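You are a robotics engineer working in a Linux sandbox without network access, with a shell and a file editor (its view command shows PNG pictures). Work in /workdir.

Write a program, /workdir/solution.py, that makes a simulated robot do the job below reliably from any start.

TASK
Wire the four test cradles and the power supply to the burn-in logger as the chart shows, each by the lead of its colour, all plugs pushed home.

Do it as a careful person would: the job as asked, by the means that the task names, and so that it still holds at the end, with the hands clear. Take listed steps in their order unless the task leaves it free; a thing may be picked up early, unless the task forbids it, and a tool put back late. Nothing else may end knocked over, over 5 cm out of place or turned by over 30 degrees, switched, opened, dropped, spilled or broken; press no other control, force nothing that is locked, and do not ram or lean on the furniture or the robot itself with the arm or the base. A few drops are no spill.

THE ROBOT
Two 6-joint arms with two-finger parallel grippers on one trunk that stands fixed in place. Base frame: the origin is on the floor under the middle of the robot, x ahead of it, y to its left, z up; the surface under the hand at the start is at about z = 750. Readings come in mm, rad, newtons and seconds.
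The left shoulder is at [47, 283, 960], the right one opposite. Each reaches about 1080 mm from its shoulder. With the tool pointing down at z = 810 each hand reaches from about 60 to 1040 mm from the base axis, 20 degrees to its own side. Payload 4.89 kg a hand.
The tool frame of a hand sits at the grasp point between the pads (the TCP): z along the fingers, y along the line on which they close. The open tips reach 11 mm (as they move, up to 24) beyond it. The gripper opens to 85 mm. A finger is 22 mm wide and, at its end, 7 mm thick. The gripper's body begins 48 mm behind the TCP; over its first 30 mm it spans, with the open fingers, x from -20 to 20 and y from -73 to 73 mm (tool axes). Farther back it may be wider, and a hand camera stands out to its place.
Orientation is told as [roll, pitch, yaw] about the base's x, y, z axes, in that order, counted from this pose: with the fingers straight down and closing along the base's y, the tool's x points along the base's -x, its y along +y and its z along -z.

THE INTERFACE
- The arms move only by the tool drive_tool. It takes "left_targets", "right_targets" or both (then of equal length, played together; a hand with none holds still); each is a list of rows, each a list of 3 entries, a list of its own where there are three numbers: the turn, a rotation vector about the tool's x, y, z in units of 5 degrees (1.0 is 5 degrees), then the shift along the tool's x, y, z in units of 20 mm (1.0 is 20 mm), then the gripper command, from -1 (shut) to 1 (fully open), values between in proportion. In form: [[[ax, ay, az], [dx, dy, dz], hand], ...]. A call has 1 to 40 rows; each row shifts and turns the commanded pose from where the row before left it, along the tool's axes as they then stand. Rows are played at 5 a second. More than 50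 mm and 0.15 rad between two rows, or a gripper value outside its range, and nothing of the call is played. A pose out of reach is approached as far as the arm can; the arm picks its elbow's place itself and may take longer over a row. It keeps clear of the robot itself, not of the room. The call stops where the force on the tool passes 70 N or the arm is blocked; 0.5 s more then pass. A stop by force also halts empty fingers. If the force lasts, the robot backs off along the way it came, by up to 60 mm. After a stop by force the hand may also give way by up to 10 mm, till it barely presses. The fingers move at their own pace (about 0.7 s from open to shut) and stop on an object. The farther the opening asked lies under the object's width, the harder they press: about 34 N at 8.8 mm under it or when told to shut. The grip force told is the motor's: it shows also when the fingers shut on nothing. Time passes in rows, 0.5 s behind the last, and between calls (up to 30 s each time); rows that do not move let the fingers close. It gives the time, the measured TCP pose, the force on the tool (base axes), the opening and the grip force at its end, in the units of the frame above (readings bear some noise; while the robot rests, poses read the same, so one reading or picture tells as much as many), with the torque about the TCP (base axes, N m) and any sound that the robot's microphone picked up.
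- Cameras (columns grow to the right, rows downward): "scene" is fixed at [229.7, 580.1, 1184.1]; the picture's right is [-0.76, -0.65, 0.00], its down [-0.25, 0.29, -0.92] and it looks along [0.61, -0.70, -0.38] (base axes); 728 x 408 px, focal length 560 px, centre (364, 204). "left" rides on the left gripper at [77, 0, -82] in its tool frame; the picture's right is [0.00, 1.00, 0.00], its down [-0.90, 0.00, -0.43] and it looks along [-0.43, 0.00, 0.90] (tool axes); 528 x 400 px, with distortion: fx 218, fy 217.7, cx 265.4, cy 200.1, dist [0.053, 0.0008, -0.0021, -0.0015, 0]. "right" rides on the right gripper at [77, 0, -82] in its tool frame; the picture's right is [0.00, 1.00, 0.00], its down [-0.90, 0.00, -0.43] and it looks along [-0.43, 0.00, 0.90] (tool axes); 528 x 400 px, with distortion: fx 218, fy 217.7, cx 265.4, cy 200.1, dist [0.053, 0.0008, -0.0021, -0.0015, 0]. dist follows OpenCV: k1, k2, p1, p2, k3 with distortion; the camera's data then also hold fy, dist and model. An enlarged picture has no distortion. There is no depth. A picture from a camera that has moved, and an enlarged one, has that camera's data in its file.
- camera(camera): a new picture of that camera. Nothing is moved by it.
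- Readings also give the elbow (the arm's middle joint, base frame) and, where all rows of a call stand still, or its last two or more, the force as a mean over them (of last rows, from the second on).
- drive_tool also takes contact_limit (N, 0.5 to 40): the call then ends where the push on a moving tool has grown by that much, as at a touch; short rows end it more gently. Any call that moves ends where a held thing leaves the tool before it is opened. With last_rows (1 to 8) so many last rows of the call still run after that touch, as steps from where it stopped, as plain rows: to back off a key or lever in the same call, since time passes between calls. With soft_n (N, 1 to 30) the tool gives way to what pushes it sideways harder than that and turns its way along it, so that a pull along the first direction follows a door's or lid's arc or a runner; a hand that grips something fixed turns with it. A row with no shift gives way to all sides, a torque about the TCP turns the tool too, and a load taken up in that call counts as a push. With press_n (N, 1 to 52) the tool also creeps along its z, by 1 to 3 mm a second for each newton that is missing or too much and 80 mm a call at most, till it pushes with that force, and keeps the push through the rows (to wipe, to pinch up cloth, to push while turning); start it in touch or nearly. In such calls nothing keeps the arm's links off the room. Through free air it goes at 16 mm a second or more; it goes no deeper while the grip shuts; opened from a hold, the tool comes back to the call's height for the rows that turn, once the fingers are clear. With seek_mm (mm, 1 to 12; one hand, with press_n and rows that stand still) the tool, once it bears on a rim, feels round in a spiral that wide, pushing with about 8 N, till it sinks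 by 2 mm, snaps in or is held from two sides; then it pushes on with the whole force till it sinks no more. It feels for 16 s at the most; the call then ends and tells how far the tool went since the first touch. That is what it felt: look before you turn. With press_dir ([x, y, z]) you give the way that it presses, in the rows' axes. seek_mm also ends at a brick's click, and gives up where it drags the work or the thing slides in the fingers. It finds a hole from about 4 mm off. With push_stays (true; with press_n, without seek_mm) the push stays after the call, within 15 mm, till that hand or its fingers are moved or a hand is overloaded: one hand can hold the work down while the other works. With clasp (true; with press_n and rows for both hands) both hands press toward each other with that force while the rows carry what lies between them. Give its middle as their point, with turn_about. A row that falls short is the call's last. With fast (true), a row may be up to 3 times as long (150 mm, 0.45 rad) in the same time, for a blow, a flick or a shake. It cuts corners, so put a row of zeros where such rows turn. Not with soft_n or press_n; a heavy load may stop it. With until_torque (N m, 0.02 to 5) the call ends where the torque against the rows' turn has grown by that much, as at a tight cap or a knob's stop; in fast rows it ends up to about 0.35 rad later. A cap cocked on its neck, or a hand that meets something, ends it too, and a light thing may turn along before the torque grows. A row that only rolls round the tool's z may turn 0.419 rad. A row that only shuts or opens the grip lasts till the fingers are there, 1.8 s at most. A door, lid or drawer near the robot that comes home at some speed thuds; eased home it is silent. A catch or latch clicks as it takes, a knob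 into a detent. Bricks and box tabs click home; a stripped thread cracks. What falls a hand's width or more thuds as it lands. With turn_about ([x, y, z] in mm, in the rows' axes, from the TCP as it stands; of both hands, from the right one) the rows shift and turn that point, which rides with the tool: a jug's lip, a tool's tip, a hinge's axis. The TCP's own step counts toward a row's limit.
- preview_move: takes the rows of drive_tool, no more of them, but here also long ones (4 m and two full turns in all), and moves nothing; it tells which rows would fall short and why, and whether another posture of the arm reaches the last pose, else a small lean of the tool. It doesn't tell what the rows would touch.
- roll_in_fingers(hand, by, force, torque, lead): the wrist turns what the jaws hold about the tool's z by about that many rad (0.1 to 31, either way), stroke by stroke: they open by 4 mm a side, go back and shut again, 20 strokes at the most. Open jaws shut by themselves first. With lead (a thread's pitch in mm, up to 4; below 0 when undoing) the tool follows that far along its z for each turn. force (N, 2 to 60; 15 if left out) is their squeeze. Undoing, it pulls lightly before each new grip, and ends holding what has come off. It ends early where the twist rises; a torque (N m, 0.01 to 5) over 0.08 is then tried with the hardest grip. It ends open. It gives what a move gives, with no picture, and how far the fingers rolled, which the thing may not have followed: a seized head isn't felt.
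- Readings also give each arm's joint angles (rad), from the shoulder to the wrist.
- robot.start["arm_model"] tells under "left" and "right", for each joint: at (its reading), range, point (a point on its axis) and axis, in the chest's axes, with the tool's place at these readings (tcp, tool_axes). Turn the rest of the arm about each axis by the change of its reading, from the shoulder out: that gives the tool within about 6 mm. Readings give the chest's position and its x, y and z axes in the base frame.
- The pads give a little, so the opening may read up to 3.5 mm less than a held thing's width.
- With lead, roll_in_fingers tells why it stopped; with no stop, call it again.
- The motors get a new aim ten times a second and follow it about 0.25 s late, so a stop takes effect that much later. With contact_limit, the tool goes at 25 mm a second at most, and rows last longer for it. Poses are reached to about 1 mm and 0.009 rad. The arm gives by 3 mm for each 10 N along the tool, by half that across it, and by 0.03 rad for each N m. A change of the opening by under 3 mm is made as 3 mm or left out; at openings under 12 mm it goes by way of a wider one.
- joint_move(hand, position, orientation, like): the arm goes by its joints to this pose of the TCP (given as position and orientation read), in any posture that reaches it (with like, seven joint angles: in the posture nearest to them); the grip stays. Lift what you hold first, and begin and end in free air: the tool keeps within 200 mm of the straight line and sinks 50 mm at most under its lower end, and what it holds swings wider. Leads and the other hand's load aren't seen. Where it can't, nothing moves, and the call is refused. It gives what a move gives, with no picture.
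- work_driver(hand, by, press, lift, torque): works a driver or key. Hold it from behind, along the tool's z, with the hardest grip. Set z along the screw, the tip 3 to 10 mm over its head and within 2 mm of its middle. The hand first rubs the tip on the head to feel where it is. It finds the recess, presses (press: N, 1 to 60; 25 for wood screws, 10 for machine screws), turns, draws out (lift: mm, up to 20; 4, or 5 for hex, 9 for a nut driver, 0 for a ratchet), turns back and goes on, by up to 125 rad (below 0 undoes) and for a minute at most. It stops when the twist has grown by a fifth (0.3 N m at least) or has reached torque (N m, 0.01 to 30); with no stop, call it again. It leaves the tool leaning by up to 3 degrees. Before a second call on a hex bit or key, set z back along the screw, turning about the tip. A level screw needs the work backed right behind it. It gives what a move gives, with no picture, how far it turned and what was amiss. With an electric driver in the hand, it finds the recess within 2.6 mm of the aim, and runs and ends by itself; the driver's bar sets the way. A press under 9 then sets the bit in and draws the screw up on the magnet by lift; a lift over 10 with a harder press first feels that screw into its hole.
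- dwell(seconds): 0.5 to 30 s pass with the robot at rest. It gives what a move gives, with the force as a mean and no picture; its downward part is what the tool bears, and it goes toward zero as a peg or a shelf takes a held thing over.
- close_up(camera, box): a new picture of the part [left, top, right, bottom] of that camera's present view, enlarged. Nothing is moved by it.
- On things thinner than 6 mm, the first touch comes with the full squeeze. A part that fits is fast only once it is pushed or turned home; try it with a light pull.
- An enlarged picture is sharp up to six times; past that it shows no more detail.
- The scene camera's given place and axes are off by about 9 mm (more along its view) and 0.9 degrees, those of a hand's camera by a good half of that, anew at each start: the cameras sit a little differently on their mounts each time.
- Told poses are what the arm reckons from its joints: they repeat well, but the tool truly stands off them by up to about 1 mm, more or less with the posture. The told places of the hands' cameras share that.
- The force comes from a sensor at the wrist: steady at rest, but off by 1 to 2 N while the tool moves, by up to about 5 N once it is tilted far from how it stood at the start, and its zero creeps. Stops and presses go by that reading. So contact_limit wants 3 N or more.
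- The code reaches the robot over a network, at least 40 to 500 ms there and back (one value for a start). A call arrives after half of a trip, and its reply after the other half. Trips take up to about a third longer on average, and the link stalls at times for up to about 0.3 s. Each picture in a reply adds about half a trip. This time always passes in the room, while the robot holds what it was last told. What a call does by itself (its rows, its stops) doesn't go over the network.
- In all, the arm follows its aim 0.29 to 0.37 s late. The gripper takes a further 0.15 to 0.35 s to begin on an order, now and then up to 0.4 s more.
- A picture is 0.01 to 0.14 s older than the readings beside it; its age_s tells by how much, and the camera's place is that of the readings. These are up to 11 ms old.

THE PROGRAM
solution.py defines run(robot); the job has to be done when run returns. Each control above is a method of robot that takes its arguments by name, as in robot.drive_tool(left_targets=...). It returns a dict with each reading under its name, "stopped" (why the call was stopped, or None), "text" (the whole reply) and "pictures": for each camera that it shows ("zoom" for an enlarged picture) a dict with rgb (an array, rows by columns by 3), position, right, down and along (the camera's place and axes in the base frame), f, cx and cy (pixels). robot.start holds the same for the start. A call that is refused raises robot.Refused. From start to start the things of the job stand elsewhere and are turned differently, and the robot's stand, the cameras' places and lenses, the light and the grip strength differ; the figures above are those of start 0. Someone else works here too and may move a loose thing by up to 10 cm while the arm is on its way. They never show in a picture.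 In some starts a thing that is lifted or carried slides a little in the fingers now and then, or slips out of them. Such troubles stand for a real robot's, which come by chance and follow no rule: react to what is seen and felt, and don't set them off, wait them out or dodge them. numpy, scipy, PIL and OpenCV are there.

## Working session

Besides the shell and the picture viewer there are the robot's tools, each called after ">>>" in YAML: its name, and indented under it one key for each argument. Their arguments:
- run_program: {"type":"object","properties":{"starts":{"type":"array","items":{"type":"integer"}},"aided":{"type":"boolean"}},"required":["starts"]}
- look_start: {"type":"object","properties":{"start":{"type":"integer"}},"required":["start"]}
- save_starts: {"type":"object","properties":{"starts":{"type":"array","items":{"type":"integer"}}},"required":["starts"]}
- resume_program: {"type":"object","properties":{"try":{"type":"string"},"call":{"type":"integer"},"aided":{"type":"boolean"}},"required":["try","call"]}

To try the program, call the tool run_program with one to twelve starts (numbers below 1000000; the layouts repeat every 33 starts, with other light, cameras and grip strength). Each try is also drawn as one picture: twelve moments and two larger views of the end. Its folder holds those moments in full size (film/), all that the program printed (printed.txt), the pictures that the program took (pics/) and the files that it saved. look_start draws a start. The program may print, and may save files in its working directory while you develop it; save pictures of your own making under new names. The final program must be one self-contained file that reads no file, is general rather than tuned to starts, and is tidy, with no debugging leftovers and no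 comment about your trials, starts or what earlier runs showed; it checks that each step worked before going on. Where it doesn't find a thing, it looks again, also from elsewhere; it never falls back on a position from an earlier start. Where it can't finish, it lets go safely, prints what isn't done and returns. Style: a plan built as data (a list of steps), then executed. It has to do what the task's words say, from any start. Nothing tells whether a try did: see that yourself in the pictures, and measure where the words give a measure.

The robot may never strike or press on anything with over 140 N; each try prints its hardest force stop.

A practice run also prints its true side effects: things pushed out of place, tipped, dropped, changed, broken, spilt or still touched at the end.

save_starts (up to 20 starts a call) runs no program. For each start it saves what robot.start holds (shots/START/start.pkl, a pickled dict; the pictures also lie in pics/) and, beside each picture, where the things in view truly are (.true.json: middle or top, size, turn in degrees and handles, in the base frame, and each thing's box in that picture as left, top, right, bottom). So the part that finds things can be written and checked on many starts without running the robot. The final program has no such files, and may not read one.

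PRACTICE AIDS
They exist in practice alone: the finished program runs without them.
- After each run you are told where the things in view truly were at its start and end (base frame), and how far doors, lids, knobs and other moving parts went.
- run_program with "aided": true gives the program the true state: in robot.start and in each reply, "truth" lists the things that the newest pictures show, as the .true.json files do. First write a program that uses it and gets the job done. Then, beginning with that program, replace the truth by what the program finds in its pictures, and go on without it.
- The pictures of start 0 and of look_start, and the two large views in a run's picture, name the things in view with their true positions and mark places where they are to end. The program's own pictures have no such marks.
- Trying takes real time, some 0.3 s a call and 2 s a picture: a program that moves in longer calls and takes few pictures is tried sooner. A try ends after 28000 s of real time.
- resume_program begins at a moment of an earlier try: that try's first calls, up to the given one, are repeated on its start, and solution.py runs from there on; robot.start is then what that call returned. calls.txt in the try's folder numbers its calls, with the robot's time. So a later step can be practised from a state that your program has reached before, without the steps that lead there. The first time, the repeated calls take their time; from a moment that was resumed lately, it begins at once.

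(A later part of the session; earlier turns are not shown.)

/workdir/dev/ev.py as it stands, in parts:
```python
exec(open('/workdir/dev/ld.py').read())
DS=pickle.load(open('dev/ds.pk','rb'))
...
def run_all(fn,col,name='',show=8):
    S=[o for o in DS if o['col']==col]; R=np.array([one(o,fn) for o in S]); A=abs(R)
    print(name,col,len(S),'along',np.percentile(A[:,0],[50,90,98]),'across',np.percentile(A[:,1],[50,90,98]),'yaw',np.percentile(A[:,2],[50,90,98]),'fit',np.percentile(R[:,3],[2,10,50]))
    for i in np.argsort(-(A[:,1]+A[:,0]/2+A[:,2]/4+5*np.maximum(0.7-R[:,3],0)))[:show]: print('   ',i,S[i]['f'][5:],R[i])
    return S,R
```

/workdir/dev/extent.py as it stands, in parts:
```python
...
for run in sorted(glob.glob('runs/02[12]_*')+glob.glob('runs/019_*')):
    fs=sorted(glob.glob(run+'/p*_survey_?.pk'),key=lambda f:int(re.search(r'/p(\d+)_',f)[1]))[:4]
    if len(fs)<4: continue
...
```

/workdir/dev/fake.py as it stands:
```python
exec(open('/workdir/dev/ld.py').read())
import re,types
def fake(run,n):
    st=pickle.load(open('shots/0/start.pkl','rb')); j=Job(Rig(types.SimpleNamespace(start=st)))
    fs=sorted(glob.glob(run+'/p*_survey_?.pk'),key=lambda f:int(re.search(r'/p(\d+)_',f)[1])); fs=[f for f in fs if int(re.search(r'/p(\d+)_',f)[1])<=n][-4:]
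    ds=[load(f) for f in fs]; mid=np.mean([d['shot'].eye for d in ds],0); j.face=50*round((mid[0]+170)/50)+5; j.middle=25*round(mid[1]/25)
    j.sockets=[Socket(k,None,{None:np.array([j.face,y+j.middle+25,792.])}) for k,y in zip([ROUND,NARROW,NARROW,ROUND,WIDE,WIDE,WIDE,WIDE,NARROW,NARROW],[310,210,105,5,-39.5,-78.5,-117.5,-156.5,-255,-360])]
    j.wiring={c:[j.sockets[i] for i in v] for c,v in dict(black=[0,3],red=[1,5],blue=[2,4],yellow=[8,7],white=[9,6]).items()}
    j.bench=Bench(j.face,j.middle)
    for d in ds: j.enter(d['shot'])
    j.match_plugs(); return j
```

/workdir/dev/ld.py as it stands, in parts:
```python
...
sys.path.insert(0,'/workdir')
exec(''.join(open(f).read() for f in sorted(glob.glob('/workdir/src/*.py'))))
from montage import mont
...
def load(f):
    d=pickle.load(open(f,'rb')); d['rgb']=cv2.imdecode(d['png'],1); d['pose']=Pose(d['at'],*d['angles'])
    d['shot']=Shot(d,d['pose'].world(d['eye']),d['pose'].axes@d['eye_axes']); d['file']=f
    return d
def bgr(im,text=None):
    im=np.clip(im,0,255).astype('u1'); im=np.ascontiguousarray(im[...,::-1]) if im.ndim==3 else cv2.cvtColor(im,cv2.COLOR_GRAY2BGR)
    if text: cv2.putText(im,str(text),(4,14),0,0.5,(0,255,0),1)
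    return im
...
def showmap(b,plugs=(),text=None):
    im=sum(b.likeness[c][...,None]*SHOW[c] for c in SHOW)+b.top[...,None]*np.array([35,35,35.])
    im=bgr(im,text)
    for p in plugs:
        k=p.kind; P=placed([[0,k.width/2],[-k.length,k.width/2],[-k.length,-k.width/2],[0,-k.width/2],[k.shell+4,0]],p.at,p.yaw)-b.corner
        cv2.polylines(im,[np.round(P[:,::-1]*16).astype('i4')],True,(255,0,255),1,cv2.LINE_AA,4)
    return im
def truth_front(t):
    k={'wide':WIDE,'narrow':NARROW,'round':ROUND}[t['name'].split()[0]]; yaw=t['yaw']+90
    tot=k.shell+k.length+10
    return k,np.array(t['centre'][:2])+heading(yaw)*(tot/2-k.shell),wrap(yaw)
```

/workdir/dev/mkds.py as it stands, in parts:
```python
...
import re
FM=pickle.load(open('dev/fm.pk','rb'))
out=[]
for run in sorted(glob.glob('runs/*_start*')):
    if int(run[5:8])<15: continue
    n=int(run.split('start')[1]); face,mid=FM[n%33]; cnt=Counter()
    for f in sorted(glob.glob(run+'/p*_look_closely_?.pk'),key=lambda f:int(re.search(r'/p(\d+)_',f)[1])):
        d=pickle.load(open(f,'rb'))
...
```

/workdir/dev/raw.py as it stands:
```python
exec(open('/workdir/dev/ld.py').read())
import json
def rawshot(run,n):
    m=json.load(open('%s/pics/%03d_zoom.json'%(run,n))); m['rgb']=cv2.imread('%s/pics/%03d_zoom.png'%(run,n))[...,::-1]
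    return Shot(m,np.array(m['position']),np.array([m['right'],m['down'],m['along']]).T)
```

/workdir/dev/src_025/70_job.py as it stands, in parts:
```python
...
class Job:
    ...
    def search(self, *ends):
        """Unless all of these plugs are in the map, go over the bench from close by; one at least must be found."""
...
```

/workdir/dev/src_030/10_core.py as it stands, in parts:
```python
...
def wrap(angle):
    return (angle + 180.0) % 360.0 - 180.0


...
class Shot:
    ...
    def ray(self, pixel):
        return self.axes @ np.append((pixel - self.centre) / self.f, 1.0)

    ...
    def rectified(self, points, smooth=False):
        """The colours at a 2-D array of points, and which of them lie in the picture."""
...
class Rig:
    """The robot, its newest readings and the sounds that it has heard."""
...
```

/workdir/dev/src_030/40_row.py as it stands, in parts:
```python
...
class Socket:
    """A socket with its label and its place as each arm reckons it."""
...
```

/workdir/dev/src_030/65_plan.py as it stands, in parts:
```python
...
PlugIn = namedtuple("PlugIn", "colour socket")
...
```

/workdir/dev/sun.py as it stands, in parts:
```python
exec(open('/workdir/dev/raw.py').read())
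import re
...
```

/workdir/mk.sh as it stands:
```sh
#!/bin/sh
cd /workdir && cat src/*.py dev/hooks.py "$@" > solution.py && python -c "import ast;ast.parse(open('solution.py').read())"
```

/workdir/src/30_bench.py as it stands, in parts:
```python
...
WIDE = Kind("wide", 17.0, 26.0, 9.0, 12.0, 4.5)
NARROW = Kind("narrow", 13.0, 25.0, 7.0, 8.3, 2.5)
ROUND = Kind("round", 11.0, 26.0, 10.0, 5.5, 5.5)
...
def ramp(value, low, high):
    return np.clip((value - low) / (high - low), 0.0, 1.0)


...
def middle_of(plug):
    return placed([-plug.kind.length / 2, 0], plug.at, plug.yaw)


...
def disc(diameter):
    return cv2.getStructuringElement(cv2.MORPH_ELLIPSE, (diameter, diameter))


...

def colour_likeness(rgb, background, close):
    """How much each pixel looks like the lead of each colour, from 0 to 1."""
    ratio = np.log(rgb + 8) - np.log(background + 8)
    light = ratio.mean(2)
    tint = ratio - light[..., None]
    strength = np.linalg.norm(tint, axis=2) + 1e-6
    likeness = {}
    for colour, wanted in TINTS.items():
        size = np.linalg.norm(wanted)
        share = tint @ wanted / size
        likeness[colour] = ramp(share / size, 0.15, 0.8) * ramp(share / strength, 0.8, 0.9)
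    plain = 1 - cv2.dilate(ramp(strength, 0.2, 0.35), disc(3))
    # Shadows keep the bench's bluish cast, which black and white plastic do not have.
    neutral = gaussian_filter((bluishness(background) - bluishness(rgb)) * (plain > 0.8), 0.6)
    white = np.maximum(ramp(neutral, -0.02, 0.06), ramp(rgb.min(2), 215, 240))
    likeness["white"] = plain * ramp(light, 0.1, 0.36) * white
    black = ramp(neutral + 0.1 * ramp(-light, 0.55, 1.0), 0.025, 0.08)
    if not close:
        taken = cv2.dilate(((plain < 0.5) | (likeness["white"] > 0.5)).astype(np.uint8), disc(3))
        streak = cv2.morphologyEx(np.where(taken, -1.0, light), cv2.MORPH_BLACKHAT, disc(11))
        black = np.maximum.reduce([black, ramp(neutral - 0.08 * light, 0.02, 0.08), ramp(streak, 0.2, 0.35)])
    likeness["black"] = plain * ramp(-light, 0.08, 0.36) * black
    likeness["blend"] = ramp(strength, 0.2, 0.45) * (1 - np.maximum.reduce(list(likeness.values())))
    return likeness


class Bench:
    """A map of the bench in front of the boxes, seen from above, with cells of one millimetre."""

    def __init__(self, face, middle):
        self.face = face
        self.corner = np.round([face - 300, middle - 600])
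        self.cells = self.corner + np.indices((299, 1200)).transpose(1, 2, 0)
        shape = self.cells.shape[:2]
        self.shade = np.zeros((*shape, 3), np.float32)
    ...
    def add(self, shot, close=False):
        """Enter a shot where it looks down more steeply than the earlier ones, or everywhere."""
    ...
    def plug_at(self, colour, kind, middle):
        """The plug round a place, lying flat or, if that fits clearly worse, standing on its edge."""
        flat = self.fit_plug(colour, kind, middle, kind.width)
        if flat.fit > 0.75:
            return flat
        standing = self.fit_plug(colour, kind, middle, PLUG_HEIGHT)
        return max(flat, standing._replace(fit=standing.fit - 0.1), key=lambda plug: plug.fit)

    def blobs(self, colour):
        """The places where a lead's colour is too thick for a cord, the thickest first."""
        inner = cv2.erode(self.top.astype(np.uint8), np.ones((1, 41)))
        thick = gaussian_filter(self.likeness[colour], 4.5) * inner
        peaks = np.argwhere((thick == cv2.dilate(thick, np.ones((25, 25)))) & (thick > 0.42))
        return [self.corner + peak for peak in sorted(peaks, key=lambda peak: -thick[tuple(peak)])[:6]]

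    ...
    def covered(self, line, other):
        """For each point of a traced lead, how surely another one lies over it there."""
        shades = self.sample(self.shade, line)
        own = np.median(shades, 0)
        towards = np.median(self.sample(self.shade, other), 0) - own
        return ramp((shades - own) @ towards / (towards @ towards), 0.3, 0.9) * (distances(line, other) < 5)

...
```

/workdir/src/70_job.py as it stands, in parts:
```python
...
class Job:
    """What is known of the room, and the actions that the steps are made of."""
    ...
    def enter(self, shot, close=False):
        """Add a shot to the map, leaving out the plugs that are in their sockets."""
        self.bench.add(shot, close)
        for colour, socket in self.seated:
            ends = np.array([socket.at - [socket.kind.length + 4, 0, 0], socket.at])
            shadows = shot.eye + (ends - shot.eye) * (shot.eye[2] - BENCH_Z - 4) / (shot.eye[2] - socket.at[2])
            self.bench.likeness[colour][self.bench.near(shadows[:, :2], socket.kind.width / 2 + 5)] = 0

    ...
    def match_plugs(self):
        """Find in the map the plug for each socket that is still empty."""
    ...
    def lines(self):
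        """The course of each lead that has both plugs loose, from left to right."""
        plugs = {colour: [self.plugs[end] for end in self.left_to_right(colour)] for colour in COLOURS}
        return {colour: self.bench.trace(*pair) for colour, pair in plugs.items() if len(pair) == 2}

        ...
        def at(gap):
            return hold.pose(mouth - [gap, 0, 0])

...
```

```bash
cd /workdir; cat > dev/var.py <<'E'
import inspect
SRC=open('/workdir/dev/src_030/30_bench.py').read(); SRC=SRC[SRC.index('def colour_likeness'):SRC.index('class Bench')]
def variant(*subs):
    s=SRC
    for a,b in subs:
        assert a in s,a; s=s.replace(a,b)
    g=dict(globals()); exec(s,g); return g['colour_likeness']
A=('0.1 * ramp(-light, 0.55, 1.0)','0.18 * ramp(-light, 0.6, 0.95)')
B=('ramp(-light, 0.08, 0.36) * black','ramp(light / np.minimum(cv2.erode(light, disc(9)), -0.55), 0.15, 0.65) * black')
C=('ramp(-light, 0.08, 0.36) * black','ramp(light / np.minimum(cv2.erode(light, disc(9)), -0.5), 0.2, 0.75) * black')
V={'old':variant(),'A':variant(A),'B':variant(B),'AB':variant(A,B),'AC':variant(A,C)}
E
cat > /tmp/d.py <<'E'
exec(open('/workdir/dev/ev.py').read()); exec(open('/workdir/dev/var.py').read())
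for v in sys.argv[1:]: run_all(V[v],'black',v,4)
E
(python /tmp/d.py A AB > /tmp/o1 &  python /tmp/d.py B AC > /tmp/o2; wait); cat /tmp/o1 /tmp/o2
cat > /tmp/a.py <<'E'
exec(open('/workdir/dev/raw.py').read()); exec(open('/workdir/dev/var.py').read())
run='runs/030_start519'
cols=[]
for n in (64,65,100,101):
    s=rawshot(run,n); ims=[]
    for v in ('old','A','AB','AC'):
        colour_likeness=V[v]; b=Bench(855,25); b.add(s,True)
        bl=b.blobs('black'); c=s.ray(np.array([264,200.])); c=s.eye+c*(754-s.eye[2])/c[2]
        bl=[x for x in bl if np.linalg.norm(x-c[:2])<90]; ps=[b.plug_at('black',ROUND,x) for x in bl]
        if v=='old':
            r,k=(np.round(middle_of(ps[0]) if ps else c[:2]+[0,-55])-b.corner).astype(int)
            P=np.dstack([b.cells,np.full(b.top.shape,754.5)]); ims.append(cv2.resize(bgr(s.rectified(P,True)[0][r-25:r+25,k-45:k+45]),(315,175)))
        m=cv2.resize(showmap(b,ps)[r-25:r+25,k-45:k+45],(315,175)); cv2.putText(m,v+' '+' '.join('%.2f'%p.fit for p in ps),(4,14),0,0.5,(255,255,255),1); ims.append(m)
    cols.append(np.vstack(ims))
cv2.imwrite('v/a.png',np.hstack(cols))
E
python /tmp/a.py
```

```text
A black 317 along [0.48 1.03 1.31] across [0.5  1.3  1.73] yaw [0.5  1.5  2.34] fit [0.73 0.78 0.88]
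    9 015_start41/p210_look_closely_r.pk [-0.81 -0.28 16.    0.77]
    8 015_start41/p156_look_closely_r.pk [-0.56  2.26  2.    0.73]
    283 028_start202/p144_look_closely_l.pk [ 1.04 -1.74 -3.    0.77]
    135 021_start215/p144_look_closely_r.pk [0.86 2.06 1.   0.87]
AB black 317 along [0.45 1.   1.3 ] across [0.51 1.3  1.75] yaw [0.5 1.5 2.5] fit [0.72 0.76 0.86]
    9 015_start41/p210_look_closely_r.pk [-0.99  0.09 16.5   0.77]
    283 028_start202/p144_look_closely_l.pk [ 1.14 -1.74 -3.    0.76]
    135 021_start215/p144_look_closely_r.pk [0.86 2.06 0.5  0.87]
    291 029_start202/p143_look_closely_l.pk [ 0.04 -1.7  -3.    0.74]
B black 317 along [0.37 1.02 1.31] across [0.5  1.25 1.78] yaw [0.5  1.5  2.34] fit [0.72 0.79 0.88]
    9 015_start41/p210_look_closely_r.pk [-0.83  0.21 16.5   0.78]
    283 028_start202/p144_look_closely_l.pk [ 1.14 -1.74 -2.5   0.82]
    212 024_start310/p138_look_closely_r.pk [-0.78  2.17  1.    0.87]
    135 021_start215/p144_look_closely_r.pk [0.87 1.87 1.   0.91]
AC black 317 along [0.46 0.99 1.3 ] across [0.53 1.3  1.84] yaw [0.5 1.5 2.5] fit [0.68 0.72 0.83]
    9 015_start41/p210_look_closely_r.pk [-0.83  0.21 16.5   0.74]
    72 019_start180/p099_look_closely_r.pk [-0.8   2.2   2.5   0.68]
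    283 028_start202/p144_look_closely_l.pk [ 1.14 -1.74 -3.    0.74]
    212 024_start310/p138_look_closely_r.pk [-0.78  2.17  1.    0.77]
```

View /workdir/v/a.png

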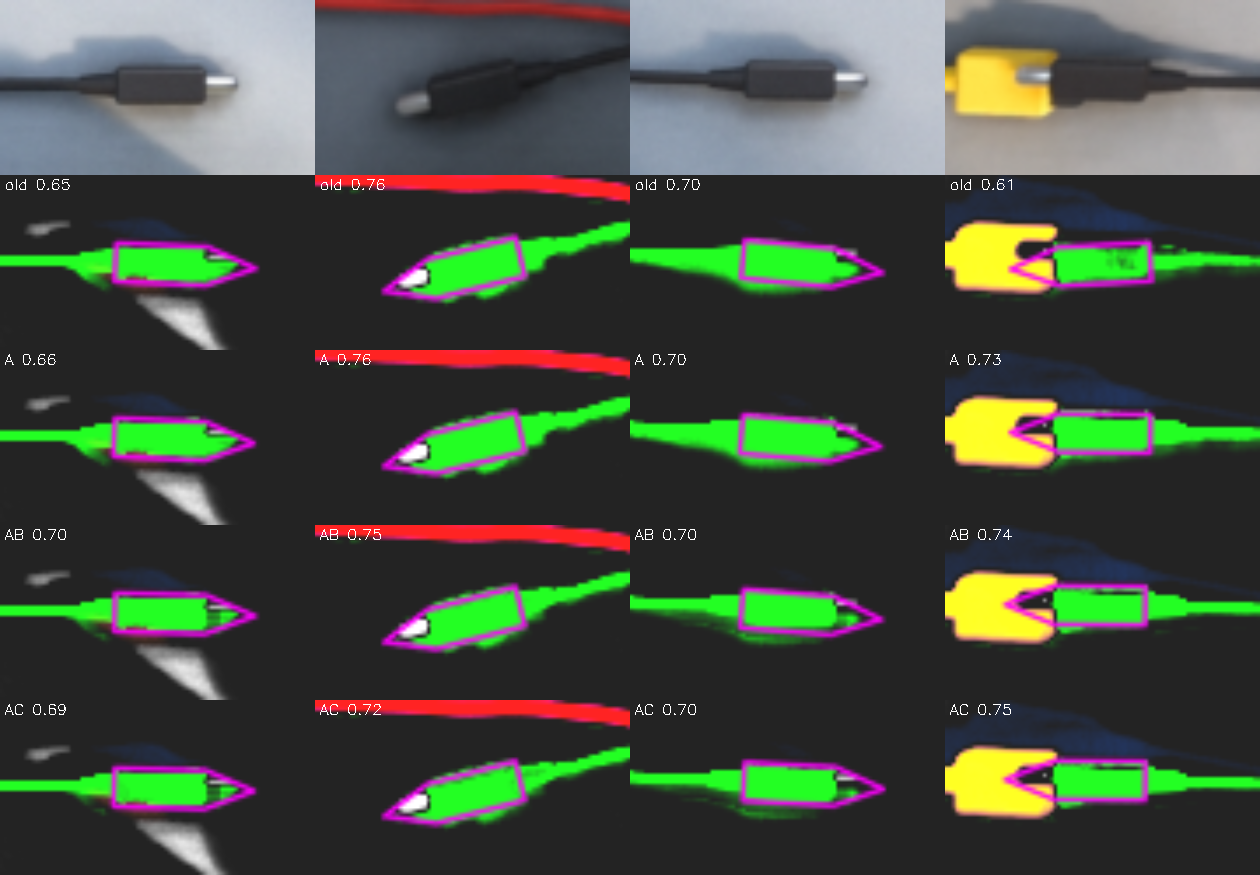

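```bash
cd /workdir; python - <<'E'
p='src/30_bench.py'; s=open(p).read()
s=s.replace('0.1 * ramp(-light, 0.55, 1.0)','0.18 * ramp(-light, 0.6, 0.95)')
s=s.replace('''    likeness["black"] = plain * ramp(-light, 0.08, 0.36) * black
''','''    darkest = np.minimum(cv2.erode(light, disc(9)), -0.55)
    likeness["black"] = plain * ramp(light / darkest, 0.15, 0.65) * black
''')
open(p,'w').write(s)
E
cat > dev/reg.py <<'E'
import sys,glob,pickle,re,os
exec(open('/workdir/dev/ld.py').read().replace('/workdir/src/',sys.argv[1]))
import types
FM=pickle.load(open('dev/fm.pk','rb')); st=pickle.load(open('shots/0/start.pkl','rb'))
res={}; done=set()
for run in sorted(glob.glob('runs/*_start*'),reverse=True):
    n=int(run.split('start')[1])
    fs=sorted(glob.glob(run+'/p*_survey_?.pk'),key=lambda f:int(re.search(r'/p(\d+)_',f)[1]))
    if int(run[5:8])<19 or n in done or len(fs)<40: continue
    done.add(n); face,mid=FM[n%33]; N=len(fs)//4
    for k in sorted({0,3,6,min(N-4,10)}):
        ds=[load(f) for f in fs[4*k:4*k+4]]
        if not ds[0].get('truth'): continue
        T={}
        for d in ds:
            for t in (d['truth']['things'] if isinstance(d['truth'],dict) else d['truth']):
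                if t['name'].endswith('plug'): T[t['name'],tuple(t['centre'])]=t
        j=Job(Rig(types.SimpleNamespace(start=st))); j.face,j.middle=face,mid
        j.sockets=[Socket(kk,None,{None:np.array([j.face,y+j.middle+25,792.])}) for kk,y in zip([ROUND,NARROW,NARROW,ROUND,WIDE,WIDE,WIDE,WIDE,NARROW,NARROW],[310,210,105,5,-39.5,-78.5,-117.5,-156.5,-255,-360])]
        j.wiring={c:[j.sockets[i] for i in v] for c,v in dict(black=[0,3],red=[1,5],blue=[2,4],yellow=[8,7],white=[9,6]).items()}
        U=[]
        for t in T.values():
            if not any(u['name']==t['name'] and np.linalg.norm(np.subtract(u['centre'],t['centre']))<5 for u in U): U.append(t)
        for t in U:
            if t['centre'][2]>788 and t['centre'][0]>face-20:
                c=t['name'].split()[1]; j.seated[PlugIn(c,min(j.wiring[c],key=lambda s:abs(s.at[1]-t['centre'][1])))]=0
        j.bench=Bench(face,mid)
        for d in ds: j.enter(d['shot'])
        j.match_plugs()
        for i,t in enumerate(U):
            if 750<t['centre'][2]<765:
                kind,front,yaw=truth_front(t); c=t['name'].split()[1]
                P=[p for p in j.plugs.values() if p.colour==c and p.kind.name==kind.name]
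                p=min(P,key=lambda p:np.linalg.norm(p.at-front),default=None)
                res[run[5:],k,t['name'],i]=(np.linalg.norm(p.at-front),abs(wrap(p.yaw-yaw)),p.fit) if p else (999,999,0)
        L=j.lines()
        for a,b in itertools.permutations(L,2): res[run[5:],k,'cov',a+'/'+b]=(j.bench.covered(L[b],L[a]).sum(),0,0)
pickle.dump(res,open(sys.argv[2],'wb'))
E
time (python dev/reg.py /workdir/dev/src_030/ /tmp/old.pk & python dev/reg.py /workdir/src/ /tmp/new.pk; wait)
cat > dev/regcmp.py <<'E'
import pickle,numpy as np
np.set_printoptions(precision=2,suppress=True)
o,n=(pickle.load(open('/tmp/%s.pk'%k,'rb')) for k in ('old','new'))
K=[k for k in o if k[2]!='cov']; print(len(K))
for name,r in (('old',o),('new',n)):
    A=np.array([r[k] for k in K]); B=np.array([r[k] for k in K if 'black' in k[2]])
    print(name,'bad',(A[:,0]>8).sum(),'black',np.percentile(B[:,0],[50,90,99]),np.percentile(B[:,2],[1,10,50]))
for k in K:
    if (o[k][0]>8)or(n[k][0]>8): print(k,np.array(o[k]),np.array(n[k]))
for k in o:
    if k[2]=='cov' and k in n and abs(o[k][0]-n[k][0])>0.5: print(k,round(o[k][0],1),round(n[k][0],1))
E
python dev/regcmp.py
```

```text
1818
old bad 8 black [1.63 2.93 4.21] [0.67 0.74 0.82]
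new bad 8 black [1.64 2.9  4.1 ] [0.64 0.73 0.83]
('026_start261', 6, 'wide blue plug', 5) [999 999   0] [999 999   0]
('026_start248', 3, 'wide yellow plug', 6) [ 25.52 178.5    0.87] [ 25.52 178.5    0.87]
('026_start248', 6, 'wide yellow plug', 6) [313.8  120.5    0.69] [313.8  120.5    0.69]
('026_start248', 6, 'narrow yellow plug', 7) [329.45  43.     0.74] [329.45  43.     0.74]
('026_start248', 10, 'wide yellow plug', 6) [291.65  24.5    0.7 ] [291.65  24.5    0.7 ]
('026_start248', 10, 'narrow yellow plug', 7) [298.09  22.     0.8 ] [298.09  22.     0.8 ]
('023_start242', 6, 'round black plug', 1) [ 29.39 172.5    0.63] [ 29.3  174.     0.62]
('019_start178', 6, 'wide red plug', 3) [ 26.53 180.     0.89] [ 26.53 180.     0.89]
('024_start422', 0, 'cov', 'red/black') 2.7 0.3
('024_start422', 0, 'cov', 'blue/black') 0.7 0.0
('024_start422', 0, 'cov', 'black/red') 9.5 7.9
('024_start422', 0, 'cov', 'black/blue') 7.8 8.7
('024_start389', 0, 'cov', 'black/red') 6.8 8.0
('024_start389', 0, 'cov', 'black/blue') 8.5 9.6
('024_start356', 0, 'cov', 'red/black') 0.5 0.0
('024_start290', 0, 'cov', 'red/black') 1.3 0.3
('024_start290', 0, 'cov', 'black/red') 7.8 6.8
('024_start290', 0, 'cov', 'black/blue') 9.3 10.1
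('023_start257', 0, 'cov', 'black/blue') 7.3 8.0
('023_start257', 3, 'cov', 'red/blue') 12.5 11.9
('023_start240', 0, 'cov', 'blue/black') 13.9 14.4
('021_start224', 0, 'cov', 'black/red') 6.5 7.3
('021_start216', 0, 'cov', 'red/black') 20.6 21.1
('021_start207', 0, 'cov', 'blue/black') 12.4 14.2
('019_start191', 0, 'cov', 'black/red') 8.5 9.5
('019_start180', 0, 'cov', 'red/black') 0.0 8.0
real	5m35.412s
user	9m39.619s
sys	0m13.813s
```

```bash
cd /workdir; cat > /tmp/a.py <<'E'
exec(open('/workdir/dev/fake.py').read()); exec(open('/workdir/dev/var.py').read())
ims=[]
for v in ('old','AB'):
    colour_likeness=V[v]
    j=fake('runs/019_start180',28); L=j.lines(); m=cv2.resize(showmap(j.bench)[150:,300:1000],None,fx=2,fy=2)
    for c in ('red','black'): cv2.polylines(m,[np.round((L[c]-j.bench.corner-[150,300])[:,::-1]*2).astype('i4')],False,(255,0,255) if c=='red' else (255,255,0),1)
    print(v,{(a,b):round(j.bench.covered(L[b],L[a]).sum(),1) for a,b in itertools.permutations(L,2) if j.bench.covered(L[b],L[a]).sum()>0.2})
    ims.append(m)
ims.append(cv2.resize(bgr(j.bench.shade[150:,300:1000]*130),None,fx=2,fy=2))
cv2.imwrite('v/a.png',np.vstack(ims))
E
python /tmp/a.py
```

```text
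old {('white', 'yellow'): np.float32(1.6)}
AB {('red', 'black'): np.float32(8.0), ('white', 'yellow'): np.float32(1.6)}
```

View /workdir/v/a.png

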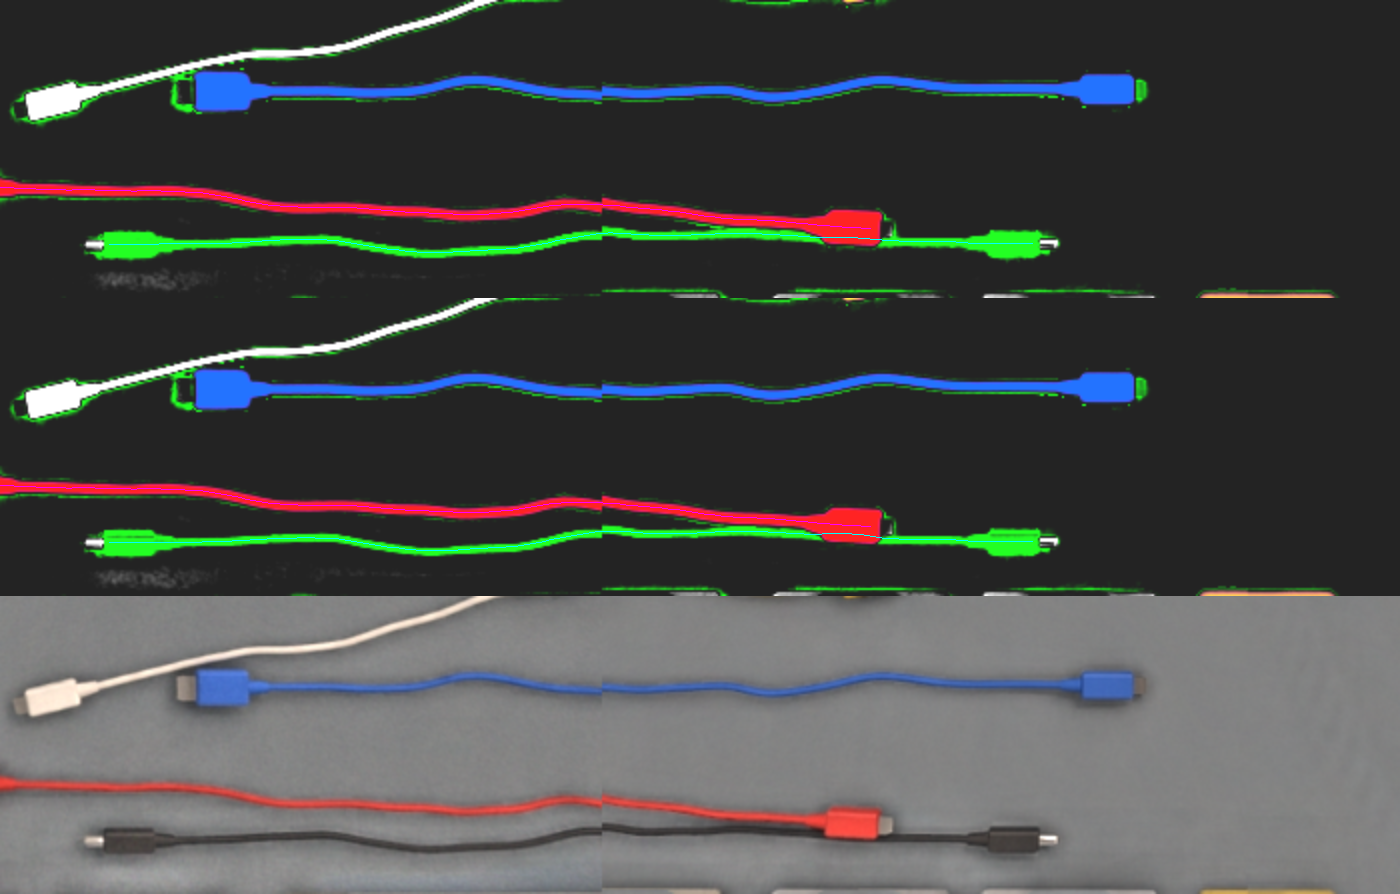

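```bash
cd /workdir; ./mk.sh; python -c "import ast;ast.parse(open('solution.py').read())"; awk 'length>120' src/*.py | head
```

```text
(no output)
```

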